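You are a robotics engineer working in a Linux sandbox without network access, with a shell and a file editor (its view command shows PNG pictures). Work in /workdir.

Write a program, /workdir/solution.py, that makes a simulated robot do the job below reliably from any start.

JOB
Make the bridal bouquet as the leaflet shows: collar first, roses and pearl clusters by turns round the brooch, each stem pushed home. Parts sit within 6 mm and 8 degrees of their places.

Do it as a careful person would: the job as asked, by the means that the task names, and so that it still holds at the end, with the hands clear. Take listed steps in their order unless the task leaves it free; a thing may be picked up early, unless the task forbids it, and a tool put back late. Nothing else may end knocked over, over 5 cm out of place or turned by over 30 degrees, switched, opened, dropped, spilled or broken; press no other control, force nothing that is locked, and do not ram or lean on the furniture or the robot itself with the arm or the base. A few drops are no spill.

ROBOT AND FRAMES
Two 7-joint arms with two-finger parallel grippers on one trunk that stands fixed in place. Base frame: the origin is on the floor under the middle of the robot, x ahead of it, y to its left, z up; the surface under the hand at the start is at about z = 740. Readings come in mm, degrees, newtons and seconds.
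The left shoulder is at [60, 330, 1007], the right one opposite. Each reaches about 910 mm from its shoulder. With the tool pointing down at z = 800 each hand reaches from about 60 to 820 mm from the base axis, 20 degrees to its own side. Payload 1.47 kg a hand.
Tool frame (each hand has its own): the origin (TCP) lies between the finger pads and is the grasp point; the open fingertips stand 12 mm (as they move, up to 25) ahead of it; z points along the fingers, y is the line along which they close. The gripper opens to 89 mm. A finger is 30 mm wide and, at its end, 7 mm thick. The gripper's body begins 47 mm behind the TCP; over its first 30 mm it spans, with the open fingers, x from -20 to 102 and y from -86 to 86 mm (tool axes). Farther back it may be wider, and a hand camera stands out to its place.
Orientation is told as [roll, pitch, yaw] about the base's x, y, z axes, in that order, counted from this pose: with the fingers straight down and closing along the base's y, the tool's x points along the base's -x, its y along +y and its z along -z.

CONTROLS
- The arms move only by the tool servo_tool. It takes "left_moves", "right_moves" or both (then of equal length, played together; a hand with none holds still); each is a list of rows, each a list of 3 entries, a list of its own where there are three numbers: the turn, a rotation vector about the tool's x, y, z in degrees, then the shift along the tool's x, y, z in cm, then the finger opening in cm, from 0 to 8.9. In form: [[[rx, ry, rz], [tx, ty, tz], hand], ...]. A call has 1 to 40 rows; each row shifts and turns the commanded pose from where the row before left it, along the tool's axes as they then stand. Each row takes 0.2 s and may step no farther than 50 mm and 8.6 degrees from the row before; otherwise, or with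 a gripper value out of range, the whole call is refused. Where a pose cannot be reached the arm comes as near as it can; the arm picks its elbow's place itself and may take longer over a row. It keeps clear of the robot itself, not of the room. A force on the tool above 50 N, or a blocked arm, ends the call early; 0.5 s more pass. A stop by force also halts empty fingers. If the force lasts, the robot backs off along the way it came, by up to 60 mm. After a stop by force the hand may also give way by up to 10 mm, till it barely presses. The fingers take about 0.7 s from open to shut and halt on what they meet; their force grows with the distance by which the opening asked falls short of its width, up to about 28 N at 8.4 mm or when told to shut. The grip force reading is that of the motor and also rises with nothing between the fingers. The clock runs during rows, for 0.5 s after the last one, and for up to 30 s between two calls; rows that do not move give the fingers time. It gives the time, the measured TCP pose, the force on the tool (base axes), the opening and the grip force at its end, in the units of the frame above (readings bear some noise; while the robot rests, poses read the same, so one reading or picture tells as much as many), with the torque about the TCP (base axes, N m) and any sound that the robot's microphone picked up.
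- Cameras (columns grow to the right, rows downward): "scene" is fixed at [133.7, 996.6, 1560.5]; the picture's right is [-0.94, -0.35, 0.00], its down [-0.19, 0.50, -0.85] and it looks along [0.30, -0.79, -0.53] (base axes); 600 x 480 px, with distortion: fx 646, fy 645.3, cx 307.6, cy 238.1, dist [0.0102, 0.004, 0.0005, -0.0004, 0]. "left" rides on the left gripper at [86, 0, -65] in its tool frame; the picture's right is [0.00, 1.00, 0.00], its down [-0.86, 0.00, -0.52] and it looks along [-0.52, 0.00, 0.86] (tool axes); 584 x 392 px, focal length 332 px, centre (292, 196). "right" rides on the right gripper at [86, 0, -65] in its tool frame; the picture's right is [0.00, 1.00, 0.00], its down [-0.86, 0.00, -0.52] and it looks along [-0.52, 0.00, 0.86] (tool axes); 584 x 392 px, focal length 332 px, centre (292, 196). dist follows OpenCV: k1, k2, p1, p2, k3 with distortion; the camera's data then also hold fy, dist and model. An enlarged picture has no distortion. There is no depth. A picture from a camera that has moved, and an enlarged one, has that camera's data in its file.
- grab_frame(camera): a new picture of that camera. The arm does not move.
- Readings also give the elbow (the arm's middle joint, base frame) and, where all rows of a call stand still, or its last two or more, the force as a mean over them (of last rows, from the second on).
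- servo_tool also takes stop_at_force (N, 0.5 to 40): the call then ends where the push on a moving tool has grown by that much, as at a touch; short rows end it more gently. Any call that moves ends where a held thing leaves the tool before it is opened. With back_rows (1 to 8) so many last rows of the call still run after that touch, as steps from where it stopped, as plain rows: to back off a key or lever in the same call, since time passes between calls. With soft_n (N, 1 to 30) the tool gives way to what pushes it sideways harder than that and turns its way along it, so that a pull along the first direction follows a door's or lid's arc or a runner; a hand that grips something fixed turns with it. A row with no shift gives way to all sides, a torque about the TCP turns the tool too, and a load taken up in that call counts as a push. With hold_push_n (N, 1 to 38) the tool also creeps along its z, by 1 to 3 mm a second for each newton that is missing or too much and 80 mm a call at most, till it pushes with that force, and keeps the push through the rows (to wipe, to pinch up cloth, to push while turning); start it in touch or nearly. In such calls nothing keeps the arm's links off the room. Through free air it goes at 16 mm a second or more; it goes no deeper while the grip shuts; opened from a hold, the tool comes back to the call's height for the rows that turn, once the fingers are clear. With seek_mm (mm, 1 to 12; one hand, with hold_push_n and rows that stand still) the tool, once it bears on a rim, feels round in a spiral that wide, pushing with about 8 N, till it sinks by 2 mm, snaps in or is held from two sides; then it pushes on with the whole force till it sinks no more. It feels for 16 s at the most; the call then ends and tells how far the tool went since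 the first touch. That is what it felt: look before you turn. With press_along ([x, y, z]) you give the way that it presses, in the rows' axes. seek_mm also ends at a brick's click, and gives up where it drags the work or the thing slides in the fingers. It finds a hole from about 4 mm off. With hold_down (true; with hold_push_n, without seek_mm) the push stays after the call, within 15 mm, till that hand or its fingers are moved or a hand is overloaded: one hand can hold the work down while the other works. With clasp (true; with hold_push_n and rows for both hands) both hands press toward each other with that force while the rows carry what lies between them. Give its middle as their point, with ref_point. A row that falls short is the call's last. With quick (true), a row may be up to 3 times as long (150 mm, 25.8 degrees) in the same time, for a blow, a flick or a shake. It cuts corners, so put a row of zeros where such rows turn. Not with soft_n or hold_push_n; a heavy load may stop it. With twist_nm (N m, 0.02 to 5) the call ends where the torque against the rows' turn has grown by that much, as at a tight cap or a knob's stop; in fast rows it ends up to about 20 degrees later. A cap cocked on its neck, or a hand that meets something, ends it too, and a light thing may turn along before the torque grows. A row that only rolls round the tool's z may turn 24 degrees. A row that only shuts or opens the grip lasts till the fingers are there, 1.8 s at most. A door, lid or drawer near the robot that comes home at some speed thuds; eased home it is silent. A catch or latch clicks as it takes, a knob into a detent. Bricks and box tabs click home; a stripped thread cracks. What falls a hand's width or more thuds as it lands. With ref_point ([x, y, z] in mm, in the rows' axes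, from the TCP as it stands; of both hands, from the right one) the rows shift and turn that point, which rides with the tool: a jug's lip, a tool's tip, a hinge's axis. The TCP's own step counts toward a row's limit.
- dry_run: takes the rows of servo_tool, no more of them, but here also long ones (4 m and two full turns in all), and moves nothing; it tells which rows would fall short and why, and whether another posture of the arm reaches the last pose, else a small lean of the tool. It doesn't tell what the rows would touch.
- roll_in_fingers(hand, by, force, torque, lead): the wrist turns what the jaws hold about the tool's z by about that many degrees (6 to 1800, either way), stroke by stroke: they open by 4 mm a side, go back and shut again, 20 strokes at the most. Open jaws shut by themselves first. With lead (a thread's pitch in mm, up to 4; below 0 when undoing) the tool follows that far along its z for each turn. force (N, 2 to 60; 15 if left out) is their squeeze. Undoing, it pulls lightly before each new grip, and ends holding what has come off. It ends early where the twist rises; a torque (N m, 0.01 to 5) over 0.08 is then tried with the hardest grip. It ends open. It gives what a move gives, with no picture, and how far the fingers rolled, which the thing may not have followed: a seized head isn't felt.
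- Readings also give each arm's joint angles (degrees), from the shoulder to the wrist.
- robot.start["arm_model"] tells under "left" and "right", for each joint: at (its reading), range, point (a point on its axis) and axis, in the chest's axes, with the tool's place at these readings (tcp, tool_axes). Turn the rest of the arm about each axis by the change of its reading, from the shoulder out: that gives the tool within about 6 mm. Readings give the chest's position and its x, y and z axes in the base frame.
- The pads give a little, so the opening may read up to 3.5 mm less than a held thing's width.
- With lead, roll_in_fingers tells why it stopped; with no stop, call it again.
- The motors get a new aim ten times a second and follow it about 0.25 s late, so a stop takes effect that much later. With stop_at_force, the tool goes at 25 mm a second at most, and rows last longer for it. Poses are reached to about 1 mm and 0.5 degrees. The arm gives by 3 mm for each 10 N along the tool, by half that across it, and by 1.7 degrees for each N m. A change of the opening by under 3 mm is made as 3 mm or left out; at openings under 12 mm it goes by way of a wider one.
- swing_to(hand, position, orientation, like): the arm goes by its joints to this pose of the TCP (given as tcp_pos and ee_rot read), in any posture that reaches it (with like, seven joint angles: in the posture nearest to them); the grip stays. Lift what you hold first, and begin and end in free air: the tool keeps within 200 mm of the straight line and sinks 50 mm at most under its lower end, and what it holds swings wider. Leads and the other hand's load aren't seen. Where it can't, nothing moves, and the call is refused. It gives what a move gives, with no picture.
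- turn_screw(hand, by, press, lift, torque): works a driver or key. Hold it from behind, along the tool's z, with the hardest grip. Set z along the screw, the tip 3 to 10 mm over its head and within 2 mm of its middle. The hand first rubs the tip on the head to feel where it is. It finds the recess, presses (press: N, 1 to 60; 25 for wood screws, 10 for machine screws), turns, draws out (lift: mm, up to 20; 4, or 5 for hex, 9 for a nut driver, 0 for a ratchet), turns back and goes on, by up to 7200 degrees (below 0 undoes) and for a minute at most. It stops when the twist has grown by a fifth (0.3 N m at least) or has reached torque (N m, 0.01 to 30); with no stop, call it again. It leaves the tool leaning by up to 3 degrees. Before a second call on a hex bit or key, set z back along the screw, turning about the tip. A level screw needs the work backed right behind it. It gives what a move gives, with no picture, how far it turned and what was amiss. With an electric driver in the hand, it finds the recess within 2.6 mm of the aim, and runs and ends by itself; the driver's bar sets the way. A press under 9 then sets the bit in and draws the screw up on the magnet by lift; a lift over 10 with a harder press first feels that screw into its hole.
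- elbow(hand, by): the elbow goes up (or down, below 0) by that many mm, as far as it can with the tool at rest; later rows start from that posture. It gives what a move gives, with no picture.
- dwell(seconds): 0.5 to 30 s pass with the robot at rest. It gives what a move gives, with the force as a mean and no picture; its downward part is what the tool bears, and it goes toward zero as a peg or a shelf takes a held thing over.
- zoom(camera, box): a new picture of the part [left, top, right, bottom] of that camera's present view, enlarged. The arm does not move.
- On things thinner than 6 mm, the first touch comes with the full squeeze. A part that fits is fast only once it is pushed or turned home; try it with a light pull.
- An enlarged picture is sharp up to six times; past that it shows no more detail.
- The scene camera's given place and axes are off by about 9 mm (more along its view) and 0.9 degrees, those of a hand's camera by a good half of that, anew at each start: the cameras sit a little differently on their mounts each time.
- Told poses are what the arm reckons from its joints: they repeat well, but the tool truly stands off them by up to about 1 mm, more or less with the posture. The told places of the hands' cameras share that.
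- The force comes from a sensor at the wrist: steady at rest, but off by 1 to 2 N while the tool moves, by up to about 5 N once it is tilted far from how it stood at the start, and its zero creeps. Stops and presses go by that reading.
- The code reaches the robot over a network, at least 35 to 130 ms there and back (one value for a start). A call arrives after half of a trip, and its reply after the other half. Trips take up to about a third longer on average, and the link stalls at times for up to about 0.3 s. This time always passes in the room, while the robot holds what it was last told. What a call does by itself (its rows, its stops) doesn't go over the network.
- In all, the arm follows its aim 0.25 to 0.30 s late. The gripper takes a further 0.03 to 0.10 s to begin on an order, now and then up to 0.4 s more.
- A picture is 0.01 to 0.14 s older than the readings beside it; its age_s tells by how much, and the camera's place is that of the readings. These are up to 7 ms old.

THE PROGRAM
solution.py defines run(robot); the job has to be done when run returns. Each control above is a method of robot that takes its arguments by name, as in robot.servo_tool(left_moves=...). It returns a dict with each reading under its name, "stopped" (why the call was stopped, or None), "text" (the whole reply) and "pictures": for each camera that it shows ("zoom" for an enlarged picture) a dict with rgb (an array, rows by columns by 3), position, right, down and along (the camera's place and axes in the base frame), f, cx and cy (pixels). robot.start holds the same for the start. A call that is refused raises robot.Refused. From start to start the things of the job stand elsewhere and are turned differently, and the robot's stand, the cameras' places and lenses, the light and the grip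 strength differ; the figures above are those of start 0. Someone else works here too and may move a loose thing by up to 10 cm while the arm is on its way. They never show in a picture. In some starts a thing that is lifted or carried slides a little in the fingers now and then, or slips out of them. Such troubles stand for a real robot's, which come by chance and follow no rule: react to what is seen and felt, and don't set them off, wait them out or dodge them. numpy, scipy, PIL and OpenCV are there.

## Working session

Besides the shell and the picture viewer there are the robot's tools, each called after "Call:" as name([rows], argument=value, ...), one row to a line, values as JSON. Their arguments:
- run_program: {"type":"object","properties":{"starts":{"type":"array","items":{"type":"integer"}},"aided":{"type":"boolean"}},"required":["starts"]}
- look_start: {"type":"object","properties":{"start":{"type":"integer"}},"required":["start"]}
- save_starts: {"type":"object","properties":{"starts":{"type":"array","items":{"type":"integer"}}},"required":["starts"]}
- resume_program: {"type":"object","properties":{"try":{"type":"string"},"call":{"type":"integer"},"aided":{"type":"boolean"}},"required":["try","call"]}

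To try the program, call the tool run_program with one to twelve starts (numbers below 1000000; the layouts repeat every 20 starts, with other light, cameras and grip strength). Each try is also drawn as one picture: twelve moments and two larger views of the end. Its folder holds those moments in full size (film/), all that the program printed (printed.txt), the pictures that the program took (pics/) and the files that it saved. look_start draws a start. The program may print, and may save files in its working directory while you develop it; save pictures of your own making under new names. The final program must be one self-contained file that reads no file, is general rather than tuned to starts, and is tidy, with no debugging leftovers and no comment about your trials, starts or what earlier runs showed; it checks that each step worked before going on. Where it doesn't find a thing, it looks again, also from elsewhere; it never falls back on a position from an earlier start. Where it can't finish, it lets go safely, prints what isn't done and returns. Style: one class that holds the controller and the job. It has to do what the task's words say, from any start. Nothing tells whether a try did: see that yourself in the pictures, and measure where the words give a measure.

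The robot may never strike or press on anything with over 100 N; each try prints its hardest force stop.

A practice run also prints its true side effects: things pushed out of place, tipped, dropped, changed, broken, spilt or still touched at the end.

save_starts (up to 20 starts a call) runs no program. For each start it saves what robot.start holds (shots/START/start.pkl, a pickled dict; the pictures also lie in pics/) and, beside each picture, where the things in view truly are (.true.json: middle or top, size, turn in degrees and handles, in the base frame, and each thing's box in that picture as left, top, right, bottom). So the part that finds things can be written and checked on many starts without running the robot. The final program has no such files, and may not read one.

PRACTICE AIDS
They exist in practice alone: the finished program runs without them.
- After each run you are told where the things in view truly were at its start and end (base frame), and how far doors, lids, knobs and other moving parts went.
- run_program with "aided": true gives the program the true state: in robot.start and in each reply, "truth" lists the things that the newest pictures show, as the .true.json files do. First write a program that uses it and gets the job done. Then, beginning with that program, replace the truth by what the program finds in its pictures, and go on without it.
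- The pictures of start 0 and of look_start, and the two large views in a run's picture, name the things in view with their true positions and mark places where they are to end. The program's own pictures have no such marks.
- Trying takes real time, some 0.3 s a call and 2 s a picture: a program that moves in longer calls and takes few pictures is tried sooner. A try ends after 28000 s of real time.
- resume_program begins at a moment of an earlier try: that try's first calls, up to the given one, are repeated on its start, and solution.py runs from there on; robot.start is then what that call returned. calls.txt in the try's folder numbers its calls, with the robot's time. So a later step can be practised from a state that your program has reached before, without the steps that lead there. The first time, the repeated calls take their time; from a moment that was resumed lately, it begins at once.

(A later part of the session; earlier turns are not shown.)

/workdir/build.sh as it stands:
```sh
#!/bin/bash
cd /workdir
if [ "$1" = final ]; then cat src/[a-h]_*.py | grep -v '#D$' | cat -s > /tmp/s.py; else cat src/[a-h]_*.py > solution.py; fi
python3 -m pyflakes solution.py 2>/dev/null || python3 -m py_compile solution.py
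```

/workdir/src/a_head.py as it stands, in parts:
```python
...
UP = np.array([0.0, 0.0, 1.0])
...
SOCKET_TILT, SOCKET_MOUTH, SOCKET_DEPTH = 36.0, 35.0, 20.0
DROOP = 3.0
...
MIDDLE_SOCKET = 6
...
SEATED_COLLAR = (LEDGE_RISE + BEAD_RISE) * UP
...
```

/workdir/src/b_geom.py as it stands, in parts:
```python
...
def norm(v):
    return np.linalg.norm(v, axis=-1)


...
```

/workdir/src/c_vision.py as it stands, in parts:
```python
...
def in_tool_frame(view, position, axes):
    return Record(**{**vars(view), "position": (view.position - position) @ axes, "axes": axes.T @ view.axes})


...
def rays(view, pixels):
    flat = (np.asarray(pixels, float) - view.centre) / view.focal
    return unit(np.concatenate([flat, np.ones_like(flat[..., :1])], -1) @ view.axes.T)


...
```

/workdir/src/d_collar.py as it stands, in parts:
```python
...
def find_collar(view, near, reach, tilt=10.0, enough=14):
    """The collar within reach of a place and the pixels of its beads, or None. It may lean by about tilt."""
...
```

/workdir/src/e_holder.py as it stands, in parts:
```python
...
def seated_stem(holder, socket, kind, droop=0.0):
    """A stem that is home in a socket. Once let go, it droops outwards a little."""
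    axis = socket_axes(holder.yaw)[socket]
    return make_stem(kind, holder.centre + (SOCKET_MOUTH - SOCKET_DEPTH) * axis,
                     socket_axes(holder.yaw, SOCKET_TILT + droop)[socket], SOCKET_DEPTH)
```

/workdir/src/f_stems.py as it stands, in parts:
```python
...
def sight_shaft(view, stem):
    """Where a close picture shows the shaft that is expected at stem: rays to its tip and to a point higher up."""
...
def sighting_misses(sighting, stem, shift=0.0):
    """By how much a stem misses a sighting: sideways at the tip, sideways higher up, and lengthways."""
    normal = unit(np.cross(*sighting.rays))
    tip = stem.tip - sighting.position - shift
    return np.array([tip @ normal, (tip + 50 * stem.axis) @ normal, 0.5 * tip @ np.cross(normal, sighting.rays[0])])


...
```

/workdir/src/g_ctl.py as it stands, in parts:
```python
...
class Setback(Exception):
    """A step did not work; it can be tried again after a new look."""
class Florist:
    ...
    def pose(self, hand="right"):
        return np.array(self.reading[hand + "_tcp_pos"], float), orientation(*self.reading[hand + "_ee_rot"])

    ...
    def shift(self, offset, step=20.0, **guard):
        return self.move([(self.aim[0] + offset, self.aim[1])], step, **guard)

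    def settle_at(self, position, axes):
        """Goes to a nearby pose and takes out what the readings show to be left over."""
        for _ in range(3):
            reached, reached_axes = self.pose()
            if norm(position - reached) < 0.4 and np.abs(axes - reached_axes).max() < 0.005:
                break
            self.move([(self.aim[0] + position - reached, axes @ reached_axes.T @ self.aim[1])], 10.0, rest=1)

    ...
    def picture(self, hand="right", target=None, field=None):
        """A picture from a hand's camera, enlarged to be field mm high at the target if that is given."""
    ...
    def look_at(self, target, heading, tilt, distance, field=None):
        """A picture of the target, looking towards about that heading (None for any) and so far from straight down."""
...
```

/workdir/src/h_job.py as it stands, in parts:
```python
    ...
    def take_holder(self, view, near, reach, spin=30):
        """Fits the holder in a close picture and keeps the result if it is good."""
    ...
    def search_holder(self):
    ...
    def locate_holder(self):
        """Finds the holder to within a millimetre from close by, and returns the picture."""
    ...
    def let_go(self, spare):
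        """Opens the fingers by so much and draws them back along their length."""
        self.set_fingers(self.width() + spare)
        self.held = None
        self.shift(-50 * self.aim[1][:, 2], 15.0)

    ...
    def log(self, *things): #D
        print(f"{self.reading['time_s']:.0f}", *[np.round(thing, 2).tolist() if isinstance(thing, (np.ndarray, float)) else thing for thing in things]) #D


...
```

```bash
cd /workdir && cat src/h_job.py
```

```text
    def overviews(self, expected):
        """Pictures from afar, each with the place it is aimed at: first the expected place, then all round it."""
        spacing = 100 if self.held and self.held.kind == "collar" else 200
        for forward_step, side_step in ((0, 0), (0, -1), (0, 1), (0.6, 0), (-0.6, 0), (0.6, -1), (0.6, 1), (-0.6, -1), (-0.6, 1)):
            place = expected + spacing * np.array([forward_step, side_step, 0])
            try:
                yield self.look_at(place, None, 15, 360), place
            except Setback:
                if not self.grip_holds():
                    raise

    # ------------------------------------------------------------ the holder

    def take_holder(self, view, near, reach, spin=30):
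        """Fits the holder in a close picture and keeps the result if it is good."""
        before = self.holder or Record(centre=near, yaw=0.0)
        holder = find_sockets(view, near, reach, before.yaw + np.arange(-spin, spin + 1, 3.0))
        self.log("holder", holder.centre, holder.yaw, holder.score, holder.centre - before.centre) #D
        if holder.score < LEAST_SOCKETS_SCORE * (1 - 0.07 * len(self.placed)):
            return False
        self.holder = holder
        if self.collar_on:
            self.collar = np.append(holder.centre + SEATED_COLLAR, np.zeros(3))
        self.placed = {socket: seated_stem(holder, socket, stem.kind, DROOP) for socket, stem in self.placed.items()}
        return True

    def search_holder(self):
        expected = self.holder.centre if self.holder else WORK_MIDDLE + HOLDER_HEIGHT * UP
        for view, place in self.overviews(expected):
            if self.collar_on:
                guesses = [ring - SEATED_COLLAR for ring in cream_rings(view, place + SEATED_COLLAR, 200)]
            else:
                guesses = holder_bodies(view, place, 200)
            for guess in guesses:
                if self.take_holder(self.picture("right", guess + 30 * UP, 90), guess, 14):
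                    return
        raise Setback("the holder is nowhere to be seen")

    def locate_holder(self):
        """Finds the holder to within a millimetre from close by, and returns the picture."""
        for _ in range(2):
            if self.holder:
                top = self.holder.centre + 30 * UP
                if self.held:
                    view = self.look_at(top, None, 28, 160, 70)
                else:
                    view = self.look_at(top, None, 0, 220, 170)
                if self.take_holder(view, self.holder.centre, 10):
                    return view
            self.search_holder()
        raise Setback("the holder could not be made out from close by")

    # ------------------------------------------------------------ gripping

    def grip_holds(self):
        """Tells whether the hand still has what it took, if anything; what it has lost has to be found again."""
        if self.held and self.width() < 0.7 * self.held.width:
            self.log("LOST", self.held.kind, self.width()) #D
            self.held, self.loose = None, []
            return False
        return True

    def close_on(self, position, axes, held, width):
        """Goes in from where the open hand waits, and grips something of about that width."""
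        start = self.aim
        arrived = self.move([(position, axes)], 5.0, stop_at_force=7.0)
        if arrived:
            opening = self.opening
            self.set_fingers(0.0)
            self.log("gripped", held.kind, self.width(), self.reading["right_wrist_force"]) #D
            if abs(self.width() - width) < 7:
                self.held, self.picked_at = Record(**vars(held), width=self.width()), (position, axes)
                return
            self.set_fingers(opening)
        self.move([start], 20.0)
        raise Setback(f"the {held.kind} was not where the fingers went for it")

    def let_go(self, spare):
        """Opens the fingers by so much and draws them back along their length."""
        self.set_fingers(self.width() + spare)
        self.held = None
        self.shift(-50 * self.aim[1][:, 2], 15.0)

    def put_back(self):
        """Sets what is held down where it was taken from."""
        position, axes = self.picked_at
        self.visit((position + 45 * UP)[None], axes[None])
        self.shift(-48 * UP, 4.0, stop_at_force=4.0)
        self.let_go(14.0)
        self.loose = []

    # ------------------------------------------------------------ the collar

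    def search_collar(self):
        expected = WORK_MIDDLE + [0, -250, 0] if self.collar is None else self.collar[:3]
        for view, place in self.overviews(np.append(expected[:2], TABLE_Z + BEAD_RISE + 8)):
            for guess in cream_rings(view, place, 240):
                found = find_collar(self.picture("right", guess, 170), guess, 30)
                if found:
                    self.collar = np.append(found.pose[:3], np.zeros(3))
                    return
        raise Setback("the collar is nowhere to be seen")

    def study_collar(self):
        """Looks at the collar from four sides, which gives both its pose and the error of the camera's mount."""
        sightings = []
        for heading, tilt in ((-50, 35), (-130, -12), (150, 35), (90, -5)):
            view = self.look_at(self.collar[:3], heading, tilt, 225, 190)
            found = find_collar(view, self.collar[:3], 30)
            if not found:
                raise Setback("the collar is no longer where it was")
            sightings.append((view, found.pixels))
        fix, collar, misfit = calibrate(sightings, self.collar)
        self.log("calibration", fix, collar, misfit) #D
        if misfit > 0.6:
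            raise Setback("the collar moved while it was being measured")
        self.cameras["right"].fix += fix
        self.collar = collar

    def pick_collar(self):
        """Grips the collar by its hub, along its own axis."""
        self.set_fingers(HUB_WIDTH + 22)
        axis = collar_axis(self.collar)
        orientations = orientations_aiming(-UP, axis)
        grips = np.tile(self.collar[:3] + 19 * axis, (len(orientations), 1))
        axes = orientations[self.visit(grips + 55 * axis, orientations, 2 * np.abs(orientations[:, 2, 1]), grips)]
        self.settle_at(grips[0] + 55 * axis, axes)
        found = find_collar(self.picture(), self.collar[:3], 9, enough=9)
        if not found or norm(found.pose[:3] - self.collar[:3]) > 6:
            raise Setback("the collar is no longer where it was")
        self.log("collar before grip", found.pose - self.collar, len(found.pixels)) #D
        self.close_on(self.aim[0] - 55 * axis, self.aim[1], Record(kind="collar", centre=19 * UP, axis=-UP), HUB_WIDTH)
        self.collar = None
        self.shift(50 * UP, 12.0)

    def measure_held_collar(self):
        """Finds how the collar sits in the hand, which has to hold it about level."""
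        position, axes = self.pose()
        found = find_collar(self.picture(), position + axes @ self.held.centre, 12, enough=9)
        if not found:
            raise Setback("the held collar could not be made out")
        self.held.centre, self.held.axis = (found.pose[:3] - position) @ axes, collar_axis(found.pose) @ axes
        self.log("held collar", self.held.centre, self.held.axis, len(found.pixels)) #D

    def seat_collar(self):
        """Lowers the held collar over the sockets onto the holder's ledge."""
        rise = 50.0
        seat = self.holder.centre + SEATED_COLLAR
        orientations = orientations_aiming(self.held.axis, UP)
        seats = seat - orientations @ self.held.centre
        self.visit(seats + rise * UP, orientations, onward=seats)
        self.measure_held_collar()
        axes = self.pose()[1]
        axes = turn(np.degrees(np.cross(axes @ self.held.axis, UP))) @ axes
        seated = seat - axes @ self.held.centre
        self.settle_at(seated + rise * UP, axes)
        start = self.aim
        touched = not self.shift(-(rise + 7) * UP, 3.0, stop_at_force=6.0)
        self.log("collar touch", touched, self.pose()[0] - seated, self.reading["right_wrist_force"]) #D
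        if touched and self.pose()[0][2] - seated[2] < 27:
            self.press(-UP, 10.0)
        self.log("collar pressed", self.pose()[0] - seated, self.reading["right_wrist_force"]) #D
        if not touched or abs(self.pose()[0][2] - seated[2]) > 4:
            self.move([start], 10.0)
            raise Setback("the collar did not come down on its ledge")
        self.let_go(16.0)

    def check_collar(self):
        self.collar_on = True
        view = self.locate_holder()
        seat = self.holder.centre + SEATED_COLLAR
        found = find_collar(view, seat, 9, tilt=4.0)
        self.log("collar check", found and found.pose - np.append(seat, [0, 0, 0])) #D
        if not found or norm(found.pose[:3] - seat) > 5 or angle_between(collar_axis(found.pose), UP) > 7:
            self.collar_on = False
            raise Setback("the collar does not sit on the holder")

    def fit_collar(self):
        if not self.held:
            self.set_fingers(WIDE_OPEN)
            self.search_holder()
            self.search_collar()
            self.study_collar()
            self.pick_collar()
        self.locate_holder()
        self.seat_collar()
        self.check_collar()

    # ------------------------------------------------------------ the stems

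    def stems_around(self, place, distance, field):
        """Looks at a place from three sides and adds the stems there to those that are known."""
        views = [self.look_at(place, heading, 40, distance, field) for heading in (60, 15, -30)]
        stand = find_stand(views, np.append(self.stand.centre[:2], TABLE_Z + STAND_HEIGHT), 170)
        if stand and norm(stand.centre[:2] - place[:2]) < 60:
            self.stand = stand
        found = find_stems(views, place, self.stand, self.loose + list(self.placed.values()))
        for stem in found: self.log("  stem", stem.kind, stem.head, stem.axis, stem.score) #D
        self.loose += found

    def survey(self, kind):
        """Finds the stand and the loose stems anew, and searches on till all of that kind are accounted for."""
        def missing():
            return sum(stem.kind == kind for stem in self.loose + list(self.placed.values())) < ORDER.count(kind)

        self.set_fingers(WIDE_OPEN)
        expected = self.stand.centre if self.stand else WORK_MIDDLE + [0, 230, 0]
        for view, place in self.overviews(np.append(expected[:2], TABLE_Z + STAND_HEIGHT)):
            self.stand = find_stand([view], place, 300)
            if self.stand:
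                break
        else:
            raise Setback("the stand is nowhere to be seen")
        self.loose = []
        self.stems_around(self.stand.centre + 30 * UP, 370, 310)
        for y, x in product((0, 180, -180, 360, -360), (-90, 90)):
            if not missing():
                break
            try:
                self.stems_around(WORK_MIDDLE + [x, y, 20], 380, 330)
            except Setback:
                continue
        if not any(stem.kind == kind for stem in self.loose):
            raise Setback(f"no {kind} is to be seen")

    def free_sockets(self, kind):
        """The sockets that the next stem of this kind may go into: roses and pearl clusters take turns."""
        if kind == "brooch":
            return [MIDDLE_SOCKET]
        return [socket for socket in range(6) if socket not in self.placed
                and all((stem.kind == kind) == ((socket - other) % 2 == 0)
                        for other, stem in self.placed.items() if other != MIDDLE_SOCKET)]

    def poses_for(self, held, stem):
        """The tool poses that put the held stem where the other one is."""
        orientations = orientations_aiming(held.axis, stem.axis)
        return stem.tip - orientations @ held.tip, orientations

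    def seating_options(self, grips):
        """For each way to hold a stem, a row of: tool positions and orientations that seat it, costs, sockets."""
        kind = grips[0].kind
        sockets = self.free_sockets(kind)
        poses = [self.poses_for(grip, seated_stem(self.holder, socket, kind)) for grip in grips for socket in sockets]
        positions, orientations = (np.concatenate(part) for part in zip(*poses))
        sockets = np.tile(np.repeat(sockets, len(poses[0][0])), len(grips))
        width = 2 * KINDS[kind].radius
        cost = np.full(len(positions), np.inf)
        upright = orientations[:, 2, 2] < -0.35
        cost[upright] = self.working_cost(positions[upright], orientations[upright], (width + 9,), None,
                                          -50 * orientations[upright, :, 2])
        return [part.reshape(len(grips), -1, *part.shape[1:]) for part in (positions, orientations, cost, sockets)]

    def pick_stem(self, kind):
        """Grips a stem by its head in a way that also lets the hand set it into a free socket."""
        size = KINDS[kind]
        grips, grip_cost = possible_grips(kind)
        grip_cost = grip_cost + self.seating_options(grips)[2].min(1)
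        stems = [stem for stem in self.loose if stem.kind == kind]
        for stem in sorted(stems, key=lambda stem: (stem.sunk, stem.head[1])):
            usable = np.nonzero(np.isfinite(grip_cost))[0]
            poses = [self.poses_for(grips[index], stem) for index in usable]
            positions, orientations = (np.concatenate(part) for part in zip(*poses))
            chosen = np.repeat(usable, len(poses[0][0]))
            upright = orientations[:, 2, 2] < -0.5
            positions, orientations, chosen = positions[upright], orientations[upright], chosen[upright]
            back = -50 * orientations[:, :, 2]
            cost = grip_cost[chosen] + self.working_cost(positions, orientations, (2 * size.radius, 2 * size.radius + 14), stem, back)
            self.log("pick options", kind, stem.head, np.isfinite(cost).sum(), cost.min()) #D
            if np.isfinite(cost).any():
                break
        else:
            raise Setback(f"no {kind} lies so that it can be gripped")
        self.set_fingers(2 * size.radius + 14)
        best = self.visit(positions + back, orientations, cost, positions)
        self.settle_at(positions[best] + back[best], orientations[best])
        self.log("grip", grips[chosen[best]].head, -grips[chosen[best]].axis, cost[best], self.reading["right_ee_rot"]) #D
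        view = with_signs(self.picture("right", stem.head - 20 * stem.axis, 130), stem.head)
        offsets = grid(np.zeros(3), 7, 0.5)
        scores = stem_scores([view], kind, stem.tip + offsets, stem.axis[None], stem.sunk) - 2e-3 * norm(offsets)
        self.log("before grip", scores.max(), offsets[scores.argmax()]) #D
        if scores.max() < 0.3 or norm(offsets[scores.argmax()]) > 6:
            self.loose = []
            raise Setback(f"the {kind} is no longer where it was")
        self.loose = [other for other in self.loose if other is not stem]
        self.close_on(self.aim[0] - back[best] + offsets[scores.argmax()], self.aim[1], grips[chosen[best]], 2 * size.radius)
        self.shift(40 * UP, 10.0)

    def sight_held_stem(self, hand):
        position, axes = self.pose()
        middle = position + axes @ (self.held.tip + 25 * self.held.axis)
        return sight_shaft(in_tool_frame(self.picture(hand, middle, 110), position, axes), self.held)

    def measure_held_stem(self):
        """Shows the held stem to the left camera from as many sides as it takes to know where its tip is."""
        held = self.held
        line = unit(self.pose("left")[0] + self.pose("left")[1] @ self.cameras["left"].position - INSPECTION_PLACE)
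        side = unit(np.cross(np.cross(held.axis, [0, 1, 0]), held.axis))
        shift, shift_doubt = (np.zeros(3), 8.0) if self.left_shift is None else (self.left_shift, 0.3)
        own, others = [], []
        for spin in (0, 50, 180, -50, 130):
            orientations = orientations_aiming(turn(spin * held.axis) @ side, line)
            orientations = orientations[orientations[:, 2, 2] < -0.45]
            try:
                self.visit(INSPECTION_PLACE - orientations @ (held.tip + 15 * held.axis), orientations, 1 + orientations[:, 2, 2])
            except Setback:
                if not self.grip_holds():
                    raise
                continue
            own = own or [sighting for sighting in [self.sight_held_stem("right")] if sighting]
            sighting = self.sight_held_stem("left")
            others += [(sighting, self.pose()[1])] if sighting else []
            fit = fit_held_stem(held, own, others, shift, shift_doubt)
            self.log("held stem", spin, len(own), len(others), fit.stem.tip, fit.stem.head, fit.shift, fit.misfit, fit.doubt) #D
            if fit.misfit > 3.5:
                self.left_shift = None
                raise Setback(f"the views of the held {held.kind} do not agree")
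            if fit.doubt < 0.75:
                self.held, self.left_shift = Record(**vars(fit.stem), width=held.width), fit.shift
                return
        raise Setback(f"the held {held.kind} could not be made out")

    def seat_stem(self):
        """Sets the held stem into a free socket and pushes it home."""
        held, gap = self.held, 8.0
        positions, orientations, cost, sockets = (part[0] for part in self.seating_options([held]))
        if not np.isfinite(cost).any():
            self.put_back()
            raise Setback(f"the {held.kind} cannot be set in as it is held")
        best = self.visit(positions + (SOCKET_DEPTH + gap) * socket_axes(self.holder.yaw)[sockets], orientations, cost, positions)
        socket, axes = int(sockets[best]), orientations[best]
        self.log("socket", socket, cost[best], self.reading["right_ee_rot"], self.reading["right_joint angles"]) #D
        view = self.picture("right", self.holder.centre + 45 * socket_axes(self.holder.yaw)[socket], 110)
        sighting = sight_shaft(in_tool_frame(view, *self.pose()), held)
        self.log("tip check", sighting and sighting_misses(sighting, held)) #D
        if sighting and np.abs(sighting_misses(sighting, held)).max() > 1.5:
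            raise Setback(f"the {held.kind} slid in the fingers")
        if not self.take_holder(view, self.holder.centre, 3, spin=3):
            self.locate_holder()
            raise Setback("the holder was not where it had been")
        target = seated_stem(self.holder, socket, held.kind)
        axes = turn(np.degrees(np.cross(axes @ held.axis, target.axis))) @ axes
        seated = target.tip - axes @ held.tip
        self.settle_at(seated + (SOCKET_DEPTH + gap) * target.axis, axes)
        start = self.aim

        def short_by():
            return (self.pose()[0] - seated) @ target.axis

        touched = not self.shift(-(SOCKET_DEPTH + gap + 7) * target.axis, 2.5, stop_at_force=5.0)
        self.log("stem touch", touched, short_by(), self.reading["right_wrist_force"]) #D
        if touched and short_by() < SOCKET_DEPTH - 1:
            self.press(-target.axis, 12.0)
        self.log("stem pressed", short_by(), self.pose()[0] - seated, self.reading["right_wrist_force"]) #D
        if not touched or not -8 < short_by() < 3:
            self.move([start], 10.0)
            raise Setback(f"the {held.kind} did not go home in its socket")
        self.placed[socket] = seated_stem(self.holder, socket, held.kind, DROOP)
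        self.let_go(9.0)

    def check_bouquet(self):
        """Looks at the bouquet from above, and keeps as placed only the stems that are home."""
        self.set_fingers(WIDE_OPEN)
        views = [self.locate_holder()]
        if MIDDLE_SOCKET in self.placed:
            views.append(self.look_at(self.holder.centre + 60 * UP, None, 35, 240, 190))
        views = [with_signs(view, self.holder.centre + 60 * UP) for view in views]
        outs = np.arange(-6.0, 20)
        for socket, stem in list(self.placed.items()):
            scores = stem_scores(views, stem.kind, stem.tip + np.outer(outs, stem.axis), stem.axis[None], stem.sunk)
            self.log("  check", socket, stem.kind, scores.max(), outs[scores.argmax()]) #D
            if scores.max() < 0.3:
                del self.placed[socket]
                self.loose = []

    def set_stem(self, kind):
        if not self.held:
            if not any(stem.kind == kind for stem in self.loose):
                self.survey(kind)
            self.pick_stem(kind)
        self.measure_held_stem()
        self.seat_stem()
        self.check_bouquet()

    # ------------------------------------------------------------ the job

    def parts_left(self):
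        parts = ([] if self.collar_on else ["collar"]) + ORDER
        for stem in self.placed.values():
            parts.remove(stem.kind)
        return parts

    def make_bouquet(self):
        self.park_left_hand()
        setbacks = 0
        while self.parts_left() and setbacks < MOST_SETBACKS:
            part = self.held.kind if self.held else self.parts_left()[0]
            try:
                if part == "collar":
                    self.fit_collar()
                else:
                    self.set_stem(part)
            except (Setback, self.robot.Refused) as setback:
                setbacks += 1
                print(f"Setback with the {part}: {setback}.")
                self.grip_holds()
        if self.held:
            self.put_back()
        print("Not done: " + ", ".join(self.parts_left()) + "." if self.parts_left() else "The bouquet is made.")

    def log(self, *things): #D
        print(f"{self.reading['time_s']:.0f}", *[np.round(thing, 2).tolist() if isinstance(thing, (np.ndarray, float)) else thing for thing in things]) #D


def run(robot):
    Florist(robot).make_bouquet()
```

```bash
cd /workdir && cat runs/010_start4/printed.txt | head -80; ls runs/010_start4/pics | head -100; cat dev/lib.py
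```

```text
7 holder [417.13, -114.65, 823.3] -5.94 0.54 [0.13, -0.65, 0.0]
30 calibration [-2.86, 3.04, -9.38, -0.08, 0.29, 0.05] [437.74, -402.7, 763.24, -0.0, 0.04, 1.7] 0.19
38 collar before grip [-0.3, 0.53, 0.04, -0.25, -0.15, -0.18] 28
43 gripped collar 58.2 [-0.2, 0.0, 0.3]
48 holder [416.67, -115.15, 823.3] -5.98 0.59 [-0.46, -0.51, 0.0]
50 held collar [-0.53, 0.42, 19.02] [0.0, 0.01, -1.0] 21
57 collar touch True [0.45, 0.19, -0.72] [-0.1, 0.1, 0.6]
59 collar pressed [0.85, 0.39, -0.82] [-2.4, -1.3, 10.0]
65 holder [417.11, -115.67, 823.3] 24.29 0.3 [0.44, -0.52, 0.0]
65 collar check [0.22, 0.61, -0.89, 0.57, 0.12, 5.98]
83   stem rose [394.82, 20.35, 819.0] [0.0, 0.0, 1.0] 0.94
83   stem rose [318.32, 21.85, 819.0] [0.0, 0.0, 1.0] 0.93
83   stem brooch [472.82, 84.85, 843.0] [0.0, 0.0, 1.0] 0.84
83   stem pearl cluster [394.82, 86.35, 818.0] [0.0, 0.0, 1.0] 0.77
83   stem rose [396.32, 150.85, 819.0] [0.0, 0.0, 1.0] 0.75
83   stem pearl cluster [319.82, 86.35, 818.0] [0.0, 0.0, 1.0] 0.71
83   stem pearl cluster [319.82, 152.35, 818.0] [0.0, 0.0, 1.0] 0.53
83 pick options rose [394.82, 20.35, 819.0] 754 0.03
92 grip [0.0, 0.0, 11.0] [-0.0, -0.0, 1.0] 0.05 [0.0, -0.1, -45.0]
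92 before grip 0.82 [-1.0, 3.0, 0.0]
97 gripped rose 36.5 [0.1, 0.2, 0.4]
101 held stem 0 1 1 [-0.15, 0.7, 83.83] [1.89, 0.57, 10.86] [4.56, -0.07, 1.9] 0.57 2.43
104 held stem 50 1 2 [-2.25, 0.78, 87.36] [-0.16, 0.59, 14.39] [7.56, 0.39, -0.88] 0.95 1.24
108 held stem 180 1 3 [-1.29, 0.71, 85.75] [0.43, 0.45, 12.77] [6.44, 0.11, 0.45] 0.83 0.38
Setback with the rose: no way leads to the pose that is needed.
115 held stem 0 1 1 [-0.2, 0.45, 90.17] [0.42, 0.73, 17.17] [6.42, 0.11, 0.44] 0.73 0.52
Setback with the rose: no way leads to the pose that is needed.
116 held stem 0 1 1 [0.03, 0.45, 90.05] [0.6, 0.57, 17.05] [6.4, 0.11, 0.43] 0.16 0.52
Setback with the rose: no way leads to the pose that is needed.
118 held stem 0 1 1 [-0.05, 0.42, 90.29] [0.63, 0.57, 17.29] [6.41, 0.11, 0.43] 0.08 0.52
Setback with the rose: no way leads to the pose that is needed.
119 held stem 0 1 1 [0.02, 0.4, 90.11] [0.66, 0.58, 17.11] [6.4, 0.11, 0.43] 0.04 0.52
Setback with the rose: no way leads to the pose that is needed.
120 held stem 0 1 1 [-0.03, 0.42, 90.34] [0.65, 0.56, 17.34] [6.42, 0.11, 0.44] 0.1 0.52
Setback with the rose: no way leads to the pose that is needed.
121 held stem 0 1 1 [-0.0, 0.41, 90.17] [0.62, 0.57, 17.18] [6.41, 0.11, 0.43] 0.08 0.52
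Setback with the rose: no way leads to the pose that is needed.
123 held stem 0 1 1 [0.02, 0.41, 90.02] [0.65, 0.56, 17.02] [6.4, 0.11, 0.42] 0.09 0.52
Setback with the rose: no way leads to the pose that is needed.
Not done: rose, rose, rose, pearl cluster, pearl cluster, pearl cluster, brooch.
000_left.json
000_left.png
000_right.json
000_right.png
000_scene.json
000_scene.png
006_right.json
006_right.png
007_zoom.json
007_zoom.png
011_right.json
011_right.png
012_zoom.json
012_zoom.png
015_zoom.json
015_zoom.png
020_zoom.json
020_zoom.png
023_zoom.json
023_zoom.png
027_zoom.json
027_zoom.png
035_right.json
035_right.png
042_zoom.json
042_zoom.png
046_right.json
046_right.png
058_zoom.json
058_zoom.png
062_right.json
062_right.png
066_zoom.json
066_zoom.png
071_zoom.json
071_zoom.png
074_zoom.json
074_zoom.png
083_zoom.json
083_zoom.png
090_zoom.json
090_zoom.png
091_zoom.json
091_zoom.png
094_zoom.json
094_zoom.png
098_zoom.json
098_zoom.png
102_zoom.json
102_zoom.png
103_zoom.json
103_zoom.png
106_zoom.json
106_zoom.png
107_zoom.json
107_zoom.png
110_zoom.json
110_zoom.png
111_zoom.json
111_zoom.png
114_zoom.json
114_zoom.png
115_zoom.json
115_zoom.png
118_zoom.json
118_zoom.png
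119_zoom.json
119_zoom.png
123_zoom.json
123_zoom.png
124_zoom.json
124_zoom.png
127_zoom.json
127_zoom.png
128_zoom.json
128_zoom.png
import glob,pickle,time,sys
for _f in sorted(glob.glob('/workdir/src/[a-f]_*.py')): exec(compile(open(_f).read(),_f,'exec'))
np.set_printoptions(precision=2,suppress=True,linewidth=180)
RUNS=sorted(glob.glob('/workdir/runs/00[89]_start*'),key=lambda r:int(r.split('start')[1]))
def load(r): return {k:Record(**v,gains=colour_gains(cv2.imread(r+'/pics/000_right.png')[:,:,::-1])) for k,v in pickle.load(open(r+'/views.pkl','rb')).items()}
def truth(v,name): return [t for t in v.truth if t['name']==name]
def mont(ims,out,cols=3):
    ims=list(ims)
    while len(ims)%cols: ims.append(np.zeros_like(ims[0]))
    cv2.imwrite('/workdir/pics/'+out,np.vstack([np.hstack(ims[i:i+cols]) for i in range(0,len(ims),cols)])[:,:,::-1])
def dots(im,px,col=(0,255,0),r=1):
    for q in np.reshape(px,(-1,2)): cv2.circle(im,(int(round(q[0])),int(round(q[1]))),r,col,1 if r>1 else -1)
    return im
```

```bash
cd /workdir && python3 - <<'E'
import cv2,numpy as np
P='runs/010_start4/pics/'
ims=[cv2.imread(P+n+'.png') for n in ['042_zoom','058_zoom','083_zoom','090_zoom','091_zoom','094_zoom','098_zoom','102_zoom','103_zoom']]
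print([i.shape for i in ims])
ims=[cv2.resize(i,(584,392)) for i in ims]
cv2.imwrite('pics/m.png',np.vstack([np.hstack(ims[i:i+3]) for i in range(0,9,3)]))
E
```

```text
[(392, 584, 3), (392, 584, 3), (392, 584, 3), (392, 584, 3), (392, 584, 3), (392, 584, 3), (392, 584, 3), (392, 584, 3), (392, 584, 3)]
```

View /workdir/pics/m.png

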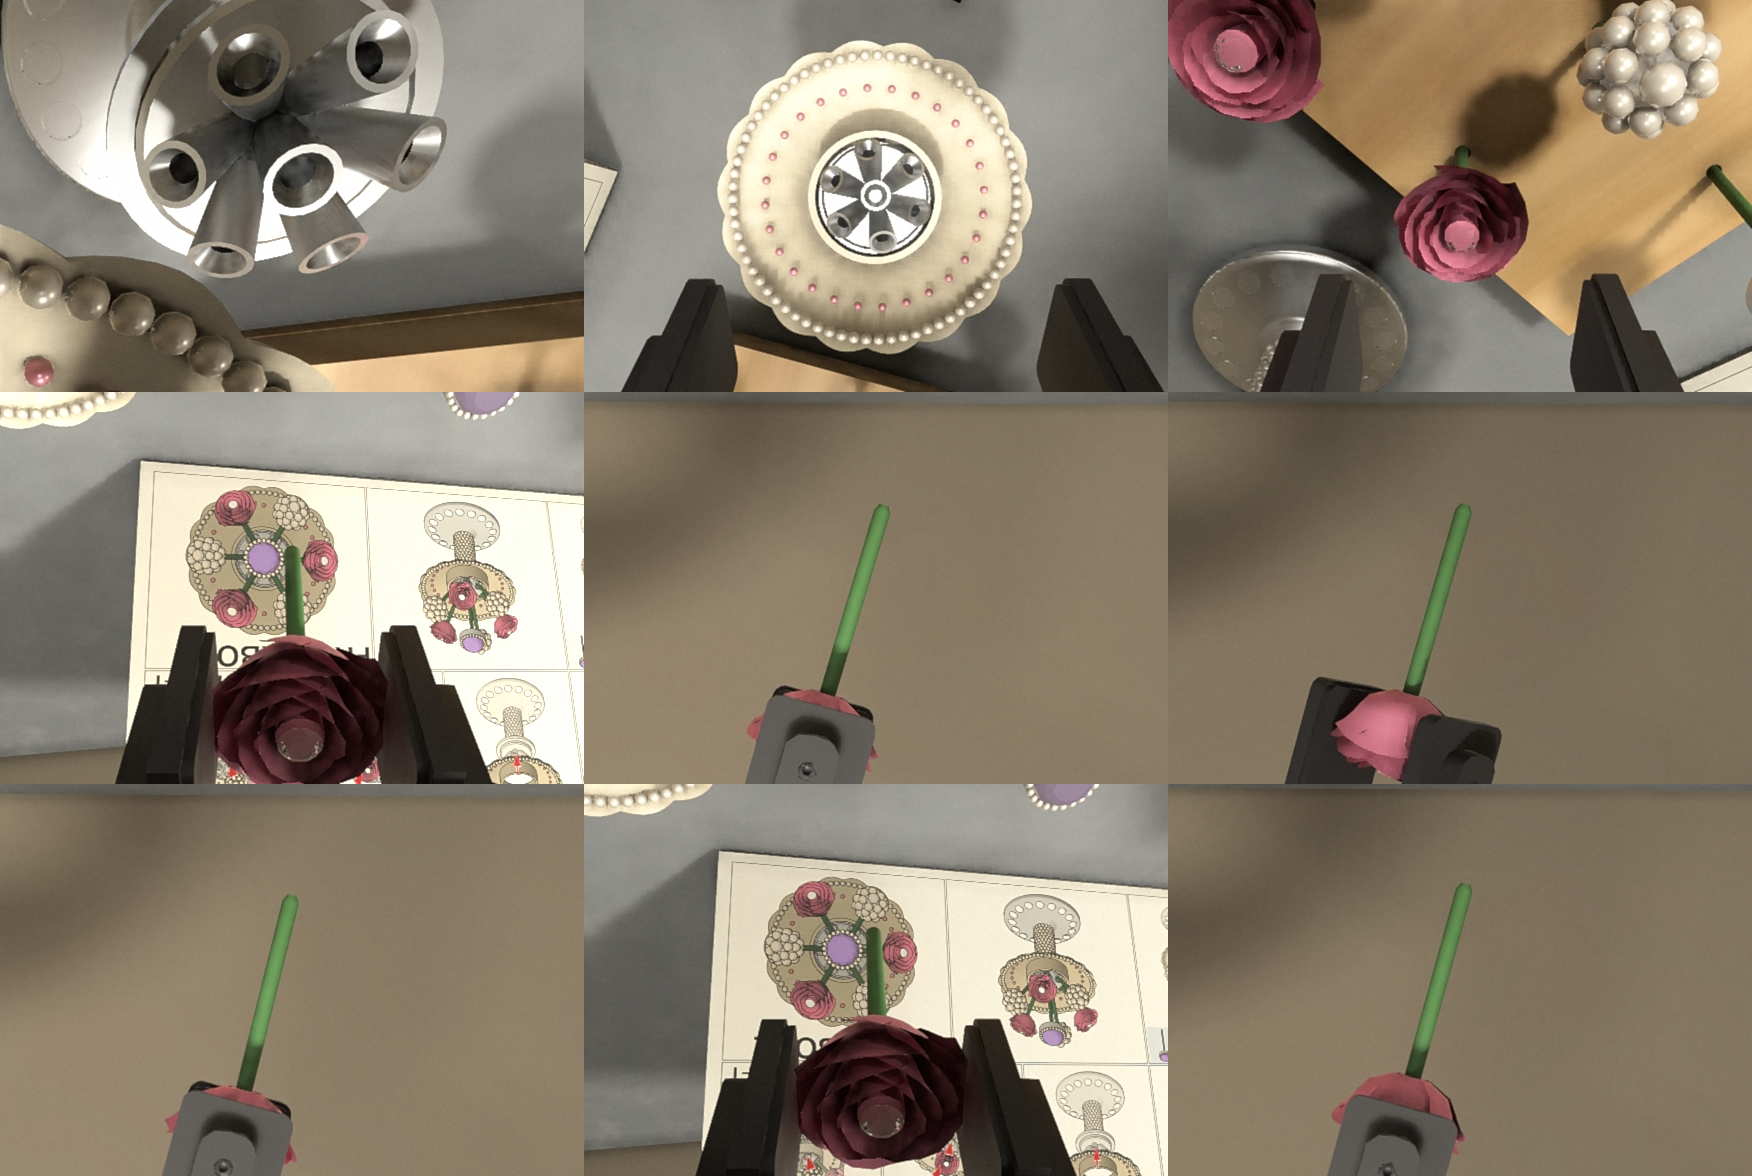

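```bash
cd /workdir && python3 - <<'E'
import re
p='src/h_job.py'; s=open(p).read()
old=s[s.index('    def locate_holder(self):'):s.index('    # ------------------------------------------------------------ gripping')]
new='''    def locate_holder(self):
        """Finds the holder to within a millimetre from close by."""
        for _ in range(2):
            if self.holder:
                tilt, distance = (28, 160) if self.held else (0, 220)
                if self.take_holder(self.look_at(self.holder.centre + 30 * UP, None, tilt, distance, 70), self.holder.centre, 10):
                    return
            self.search_holder()
        raise Setback("the holder could not be made out from close by")

'''
s=s.replace(old,new)
s=s.replace('''        view = self.locate_holder()
        seat = self.holder.centre + SEATED_COLLAR
        found = find_collar(view, seat, 9, tilt=4.0)''','''        self.locate_holder()
        seat = self.holder.centre + SEATED_COLLAR
        found = find_collar(self.picture("right", seat, 170), seat, 9, tilt=4.0)''')
s=s.replace('''        views = [self.locate_holder()]
        if MIDDLE_SOCKET in self.placed:
            views.append(self.look_at(self.holder.centre + 60 * UP, None, 35, 240, 190))
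''','''        if MIDDLE_SOCKET in self.placed:
            views = [self.look_at(self.holder.centre + 60 * UP, heading, 30, 240, 190) for heading in (60, -60)]
        else:
            self.locate_holder()
            views = [self.picture("right", self.holder.centre + 60 * UP, 170)]
''')
s=s.replace("held, gap = self.held, 8.0","held, gap = self.held, 18.0")
s=s.replace('''        self.settle_at(seated + (SOCKET_DEPTH + gap) * target.axis, axes)
        start = self.aim
''','''        self.settle_at(seated + (SOCKET_DEPTH + gap) * target.axis, axes)
        start = self.aim
        self.shift(-(gap - 6) * target.axis, 8.0)
        self.picture("right", self.holder.centre + 40 * target.axis, 60) #D
''')
s=s.replace("-(SOCKET_DEPTH + gap + 7) * target.axis, 2.5","-(SOCKET_DEPTH + 13) * target.axis, 2.5")
s=s.replace('''            if fit.doubt < 0.75:
                self.held, self.left_shift = Record(**vars(fit.stem), width=held.width), fit.shift
                return
''','''            if fit.doubt < 0.75:
                self.held = Record(**vars(fit.stem), width=held.width, sighting=own[0] if own else None)
                if others[1:]:
                    self.check_no_slide(self.picture("right", self.held_shaft(), 110))
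                self.left_shift = fit.shift
                return
''')
s=s.replace('''    def sight_held_stem(self, hand):
        position, axes = self.pose()
        middle = position + axes @ (self.held.tip + 25 * self.held.axis)
        return sight_shaft(in_tool_frame(self.picture(hand, middle, 110), position, axes), self.held)
''','''    def held_shaft(self):
        position, axes = self.pose()
        return position + axes @ (self.held.tip + 25 * self.held.axis)

    def sight_held_stem(self, hand):
        return sight_shaft(in_tool_frame(self.picture(hand, self.held_shaft(), 110), *self.pose()), self.held)

    def check_no_slide(self, view):
        """Compares where the hand's own camera sees the tip with where it saw it when the stem was measured."""
        before, now = self.held.sighting, sight_shaft(in_tool_frame(view, *self.pose()), self.held)
        slide = before and now and norm(now.rays[0] - before.rays[0]) * norm(self.held.tip - now.position)
        self.log("slide check", slide, now and sighting_misses(now, self.held)) #D
        if slide and slide > 1.0:
            raise Setback(f"the {self.held.kind} slid in the fingers")
''')
s=s.replace('''        sighting = sight_shaft(in_tool_frame(view, *self.pose()), held)
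        self.log("tip check", sighting and sighting_misses(sighting, held)) #D
        if sighting and np.abs(sighting_misses(sighting, held)).max() > 1.5:
            raise Setback(f"the {held.kind} slid in the fingers")
''','''        self.check_no_slide(view)
''')
s=s.replace('''        self.placed[socket] = seated_stem(self.holder, socket, held.kind, DROOP)
        self.let_go(9.0)
''','''        self.placed[socket] = seated_stem(self.holder, socket, held.kind, DROOP)
        self.let_go(9.0)
        self.picture("right", self.placed[socket].head - 20 * target.axis, 130) #D
''')
open(p,'w').write(s)
E
./build.sh
```

```text
(no output)
```

Call:
run_program(starts=[4])

```text
start 4: the program ran to its end; ended at 381 s after 273 calls; force stops 0; side effects: bq stem1 is still touched; picture: runs/011_start4/film.png
truly, at the start (base frame, mm): bouquet holder middle [418.0, -116.0, 799.0], turned -66.0 degrees; pearl collar middle [438.0, -403.0, 761.0], turned -178.0 degrees; satin rose middle [396.0, 152.0, 788.0], turned -91.0 degrees; pearl cluster middle [320.0, 87.0, 791.0], turned -91.0 degrees; satin rose middle [395.0, 22.0, 788.0], turned -91.0 degrees; pearl cluster middle [395.0, 87.0, 791.0], turned -91.0 degrees; satin rose middle [320.0, 21.0, 788.0], turned -91.0 degrees; pearl cluster middle [321.0, 153.0, 791.0], turned -91.0 degrees; diamond brooch middle [474.0, 85.0, 797.0], turned -91.0 degrees; stem stand middle [397.0, 87.0, 753.0], turned -91.0 degrees; collar stand middle [458.0, -347.0, 745.0], turned -102.0 degrees; bouquet leaflet middle [704.0, 105.0, 873.0], turned -98.0 degrees
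truly, at the end (base frame, mm): bouquet holder middle [418.0, -116.0, 799.0], turned -66.0 degrees; pearl collar middle [419.0, -115.0, 839.0], turned -133.0 degrees; satin rose middle [453.0, -120.0, 868.0], turned 116.0 degrees; pearl cluster middle [172.0, 212.0, 715.0], turned -81.0 degrees; satin rose middle [403.0, -84.0, 867.0], turned -17.0 degrees; pearl cluster middle [440.0, -87.0, 870.0], turned 115.0 degrees; satin rose middle [398.0, -144.0, 868.0], turned -105.0 degrees; pearl cluster middle [321.0, 154.0, 791.0], turned -91.0 degrees; diamond brooch middle [474.0, 85.0, 797.0], turned -91.0 degrees; stem stand middle [397.0, 87.0, 753.0], turned -91.0 degrees; bouquet leaflet middle [704.0, 105.0, 873.0], turned -98.0 degrees
earl cluster [396.0, 87.5, 818.0] 1468 0.09
262 grip [0.0, 0.0, 11.0] [-0.21, -0.0, 0.98] 0.14 [0.0, 12.1, 119.8]
262 before grip 0.5 [-3.0, 0.5, 0.0]
267 gripped pearl cluster 34.6 [-0.2, 0.8, -0.1]
279 held stem 0 1 1 [-13.09, -1.63, 83.03] [1.0, 0.39, 12.45] [6.9, 0.33, -0.65] 0.24 0.51
282 socket 1 0.08 [-35.2, 9.6, -41.9] [52.7, 41.7, -28.6, 69.0, 13.2, 109.7, -116.3]
282 slide check 1.33 [-0.92, -0.21, 0.47]
Setback with the pearl cluster: the pearl cluster slid in the fingers.
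287 held stem 0 1 1 [-12.83, -2.15, 83.38] [1.18, 0.54, 12.81] [6.86, 0.33, -0.69] 0.44 0.51
290 socket 1 0.08 [-34.7, 9.8, -42.0] [46.1, 39.2, -17.9, 69.9, 8.3, 108.4, -112.6]
290 slide check 0.39 [-0.26, -0.28, 0.28]
290 holder [417.39, -115.03, 823.3] -5.95 0.37 [0.12, 0.59, 0.0]
298 stem touch True -2.01 [0.9, 0.6, 0.0]
299 stem pressed -2.21 [-0.94, -1.02, -1.73] [4.0, 5.5, 11.2]
307 holder [417.5, -115.38, 823.3] -5.69 0.52 [0.11, -0.35, 0.0]
307   check 2 rose 0.7 -3.0
307   check 4 rose 0.65 -2.0
307   check 0 rose 0.59 -3.0
307   check 1 pearl cluster 0.45 -1.0
307 pick options pearl cluster [319.5, 87.5, 818.0] 2035 0.12
316 grip [0.0, 0.0, 11.0] [-0.2, 0.21, 0.96] 0.16 [-12.3, 12.0, -60.1]
316 before grip 0.46 [-3.0, 0.0, 0.0]
320 gripped pearl cluster 35.5 [0.5, 0.2, 0.2]
326 held stem 0 1 1 [-16.49, 21.28, 80.16] [-2.24, 0.89, 12.59] [6.85, 0.33, -0.69] 0.37 0.52
332 socket 5 0.08 [-53.5, 14.7, -154.3] [26.6, 7.1, -34.0, 127.1, 53.3, 82.5, -66.4]
332 slide check 1.75 [-1.61, -0.07, 0.35]
Setback with the pearl cluster: the pearl cluster slid in the fingers.
338 held stem 0 1 1 [-16.44, 21.13, 80.35] [-2.26, 0.95, 12.71] [6.82, 0.34, -0.71] 0.21 0.53
344 socket 5 0.08 [-53.5, 14.6, -154.3] [23.4, 6.8, -30.6, 127.2, 52.9, 82.2, -66.1]
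344 slide check 1.4 [-1.36, -0.09, 0.23]
Setback with the pearl cluster: the pearl cluster slid in the fingers.
351 held stem 0 1 1 [-16.27, 21.04, 79.98] [-2.0, 1.08, 12.29] [6.8, 0.34, -0.72] 0.13 0.53
357 socket 5 0.09 [-53.1, 14.6, -154.1] [20.9, 6.5, -27.9, 127.2, 52.4, 81.7, -65.8]
357 slide check 1.01 [-1.0, -0.35, 0.11]
Setback with the pearl cluster: the pearl cluster slid in the fingers.
364 held stem 0 1 1 [-17.62, 17.78, 80.77] [-2.16, 1.23, 12.43] [6.82, 0.34, -0.71] 0.13 0.53
370 socket 5 0.09 [-50.3, 15.5, -154.7] [21.8, 3.5, -27.6, 129.5, 51.6, 77.5, -64.6]
370 slide check 11.62 [-11.17, -12.11, -1.58]
Setback with the pearl cluster: the pearl cluster slid in the fingers.
Not done: pearl cluster, pearl cluster, brooch.
```

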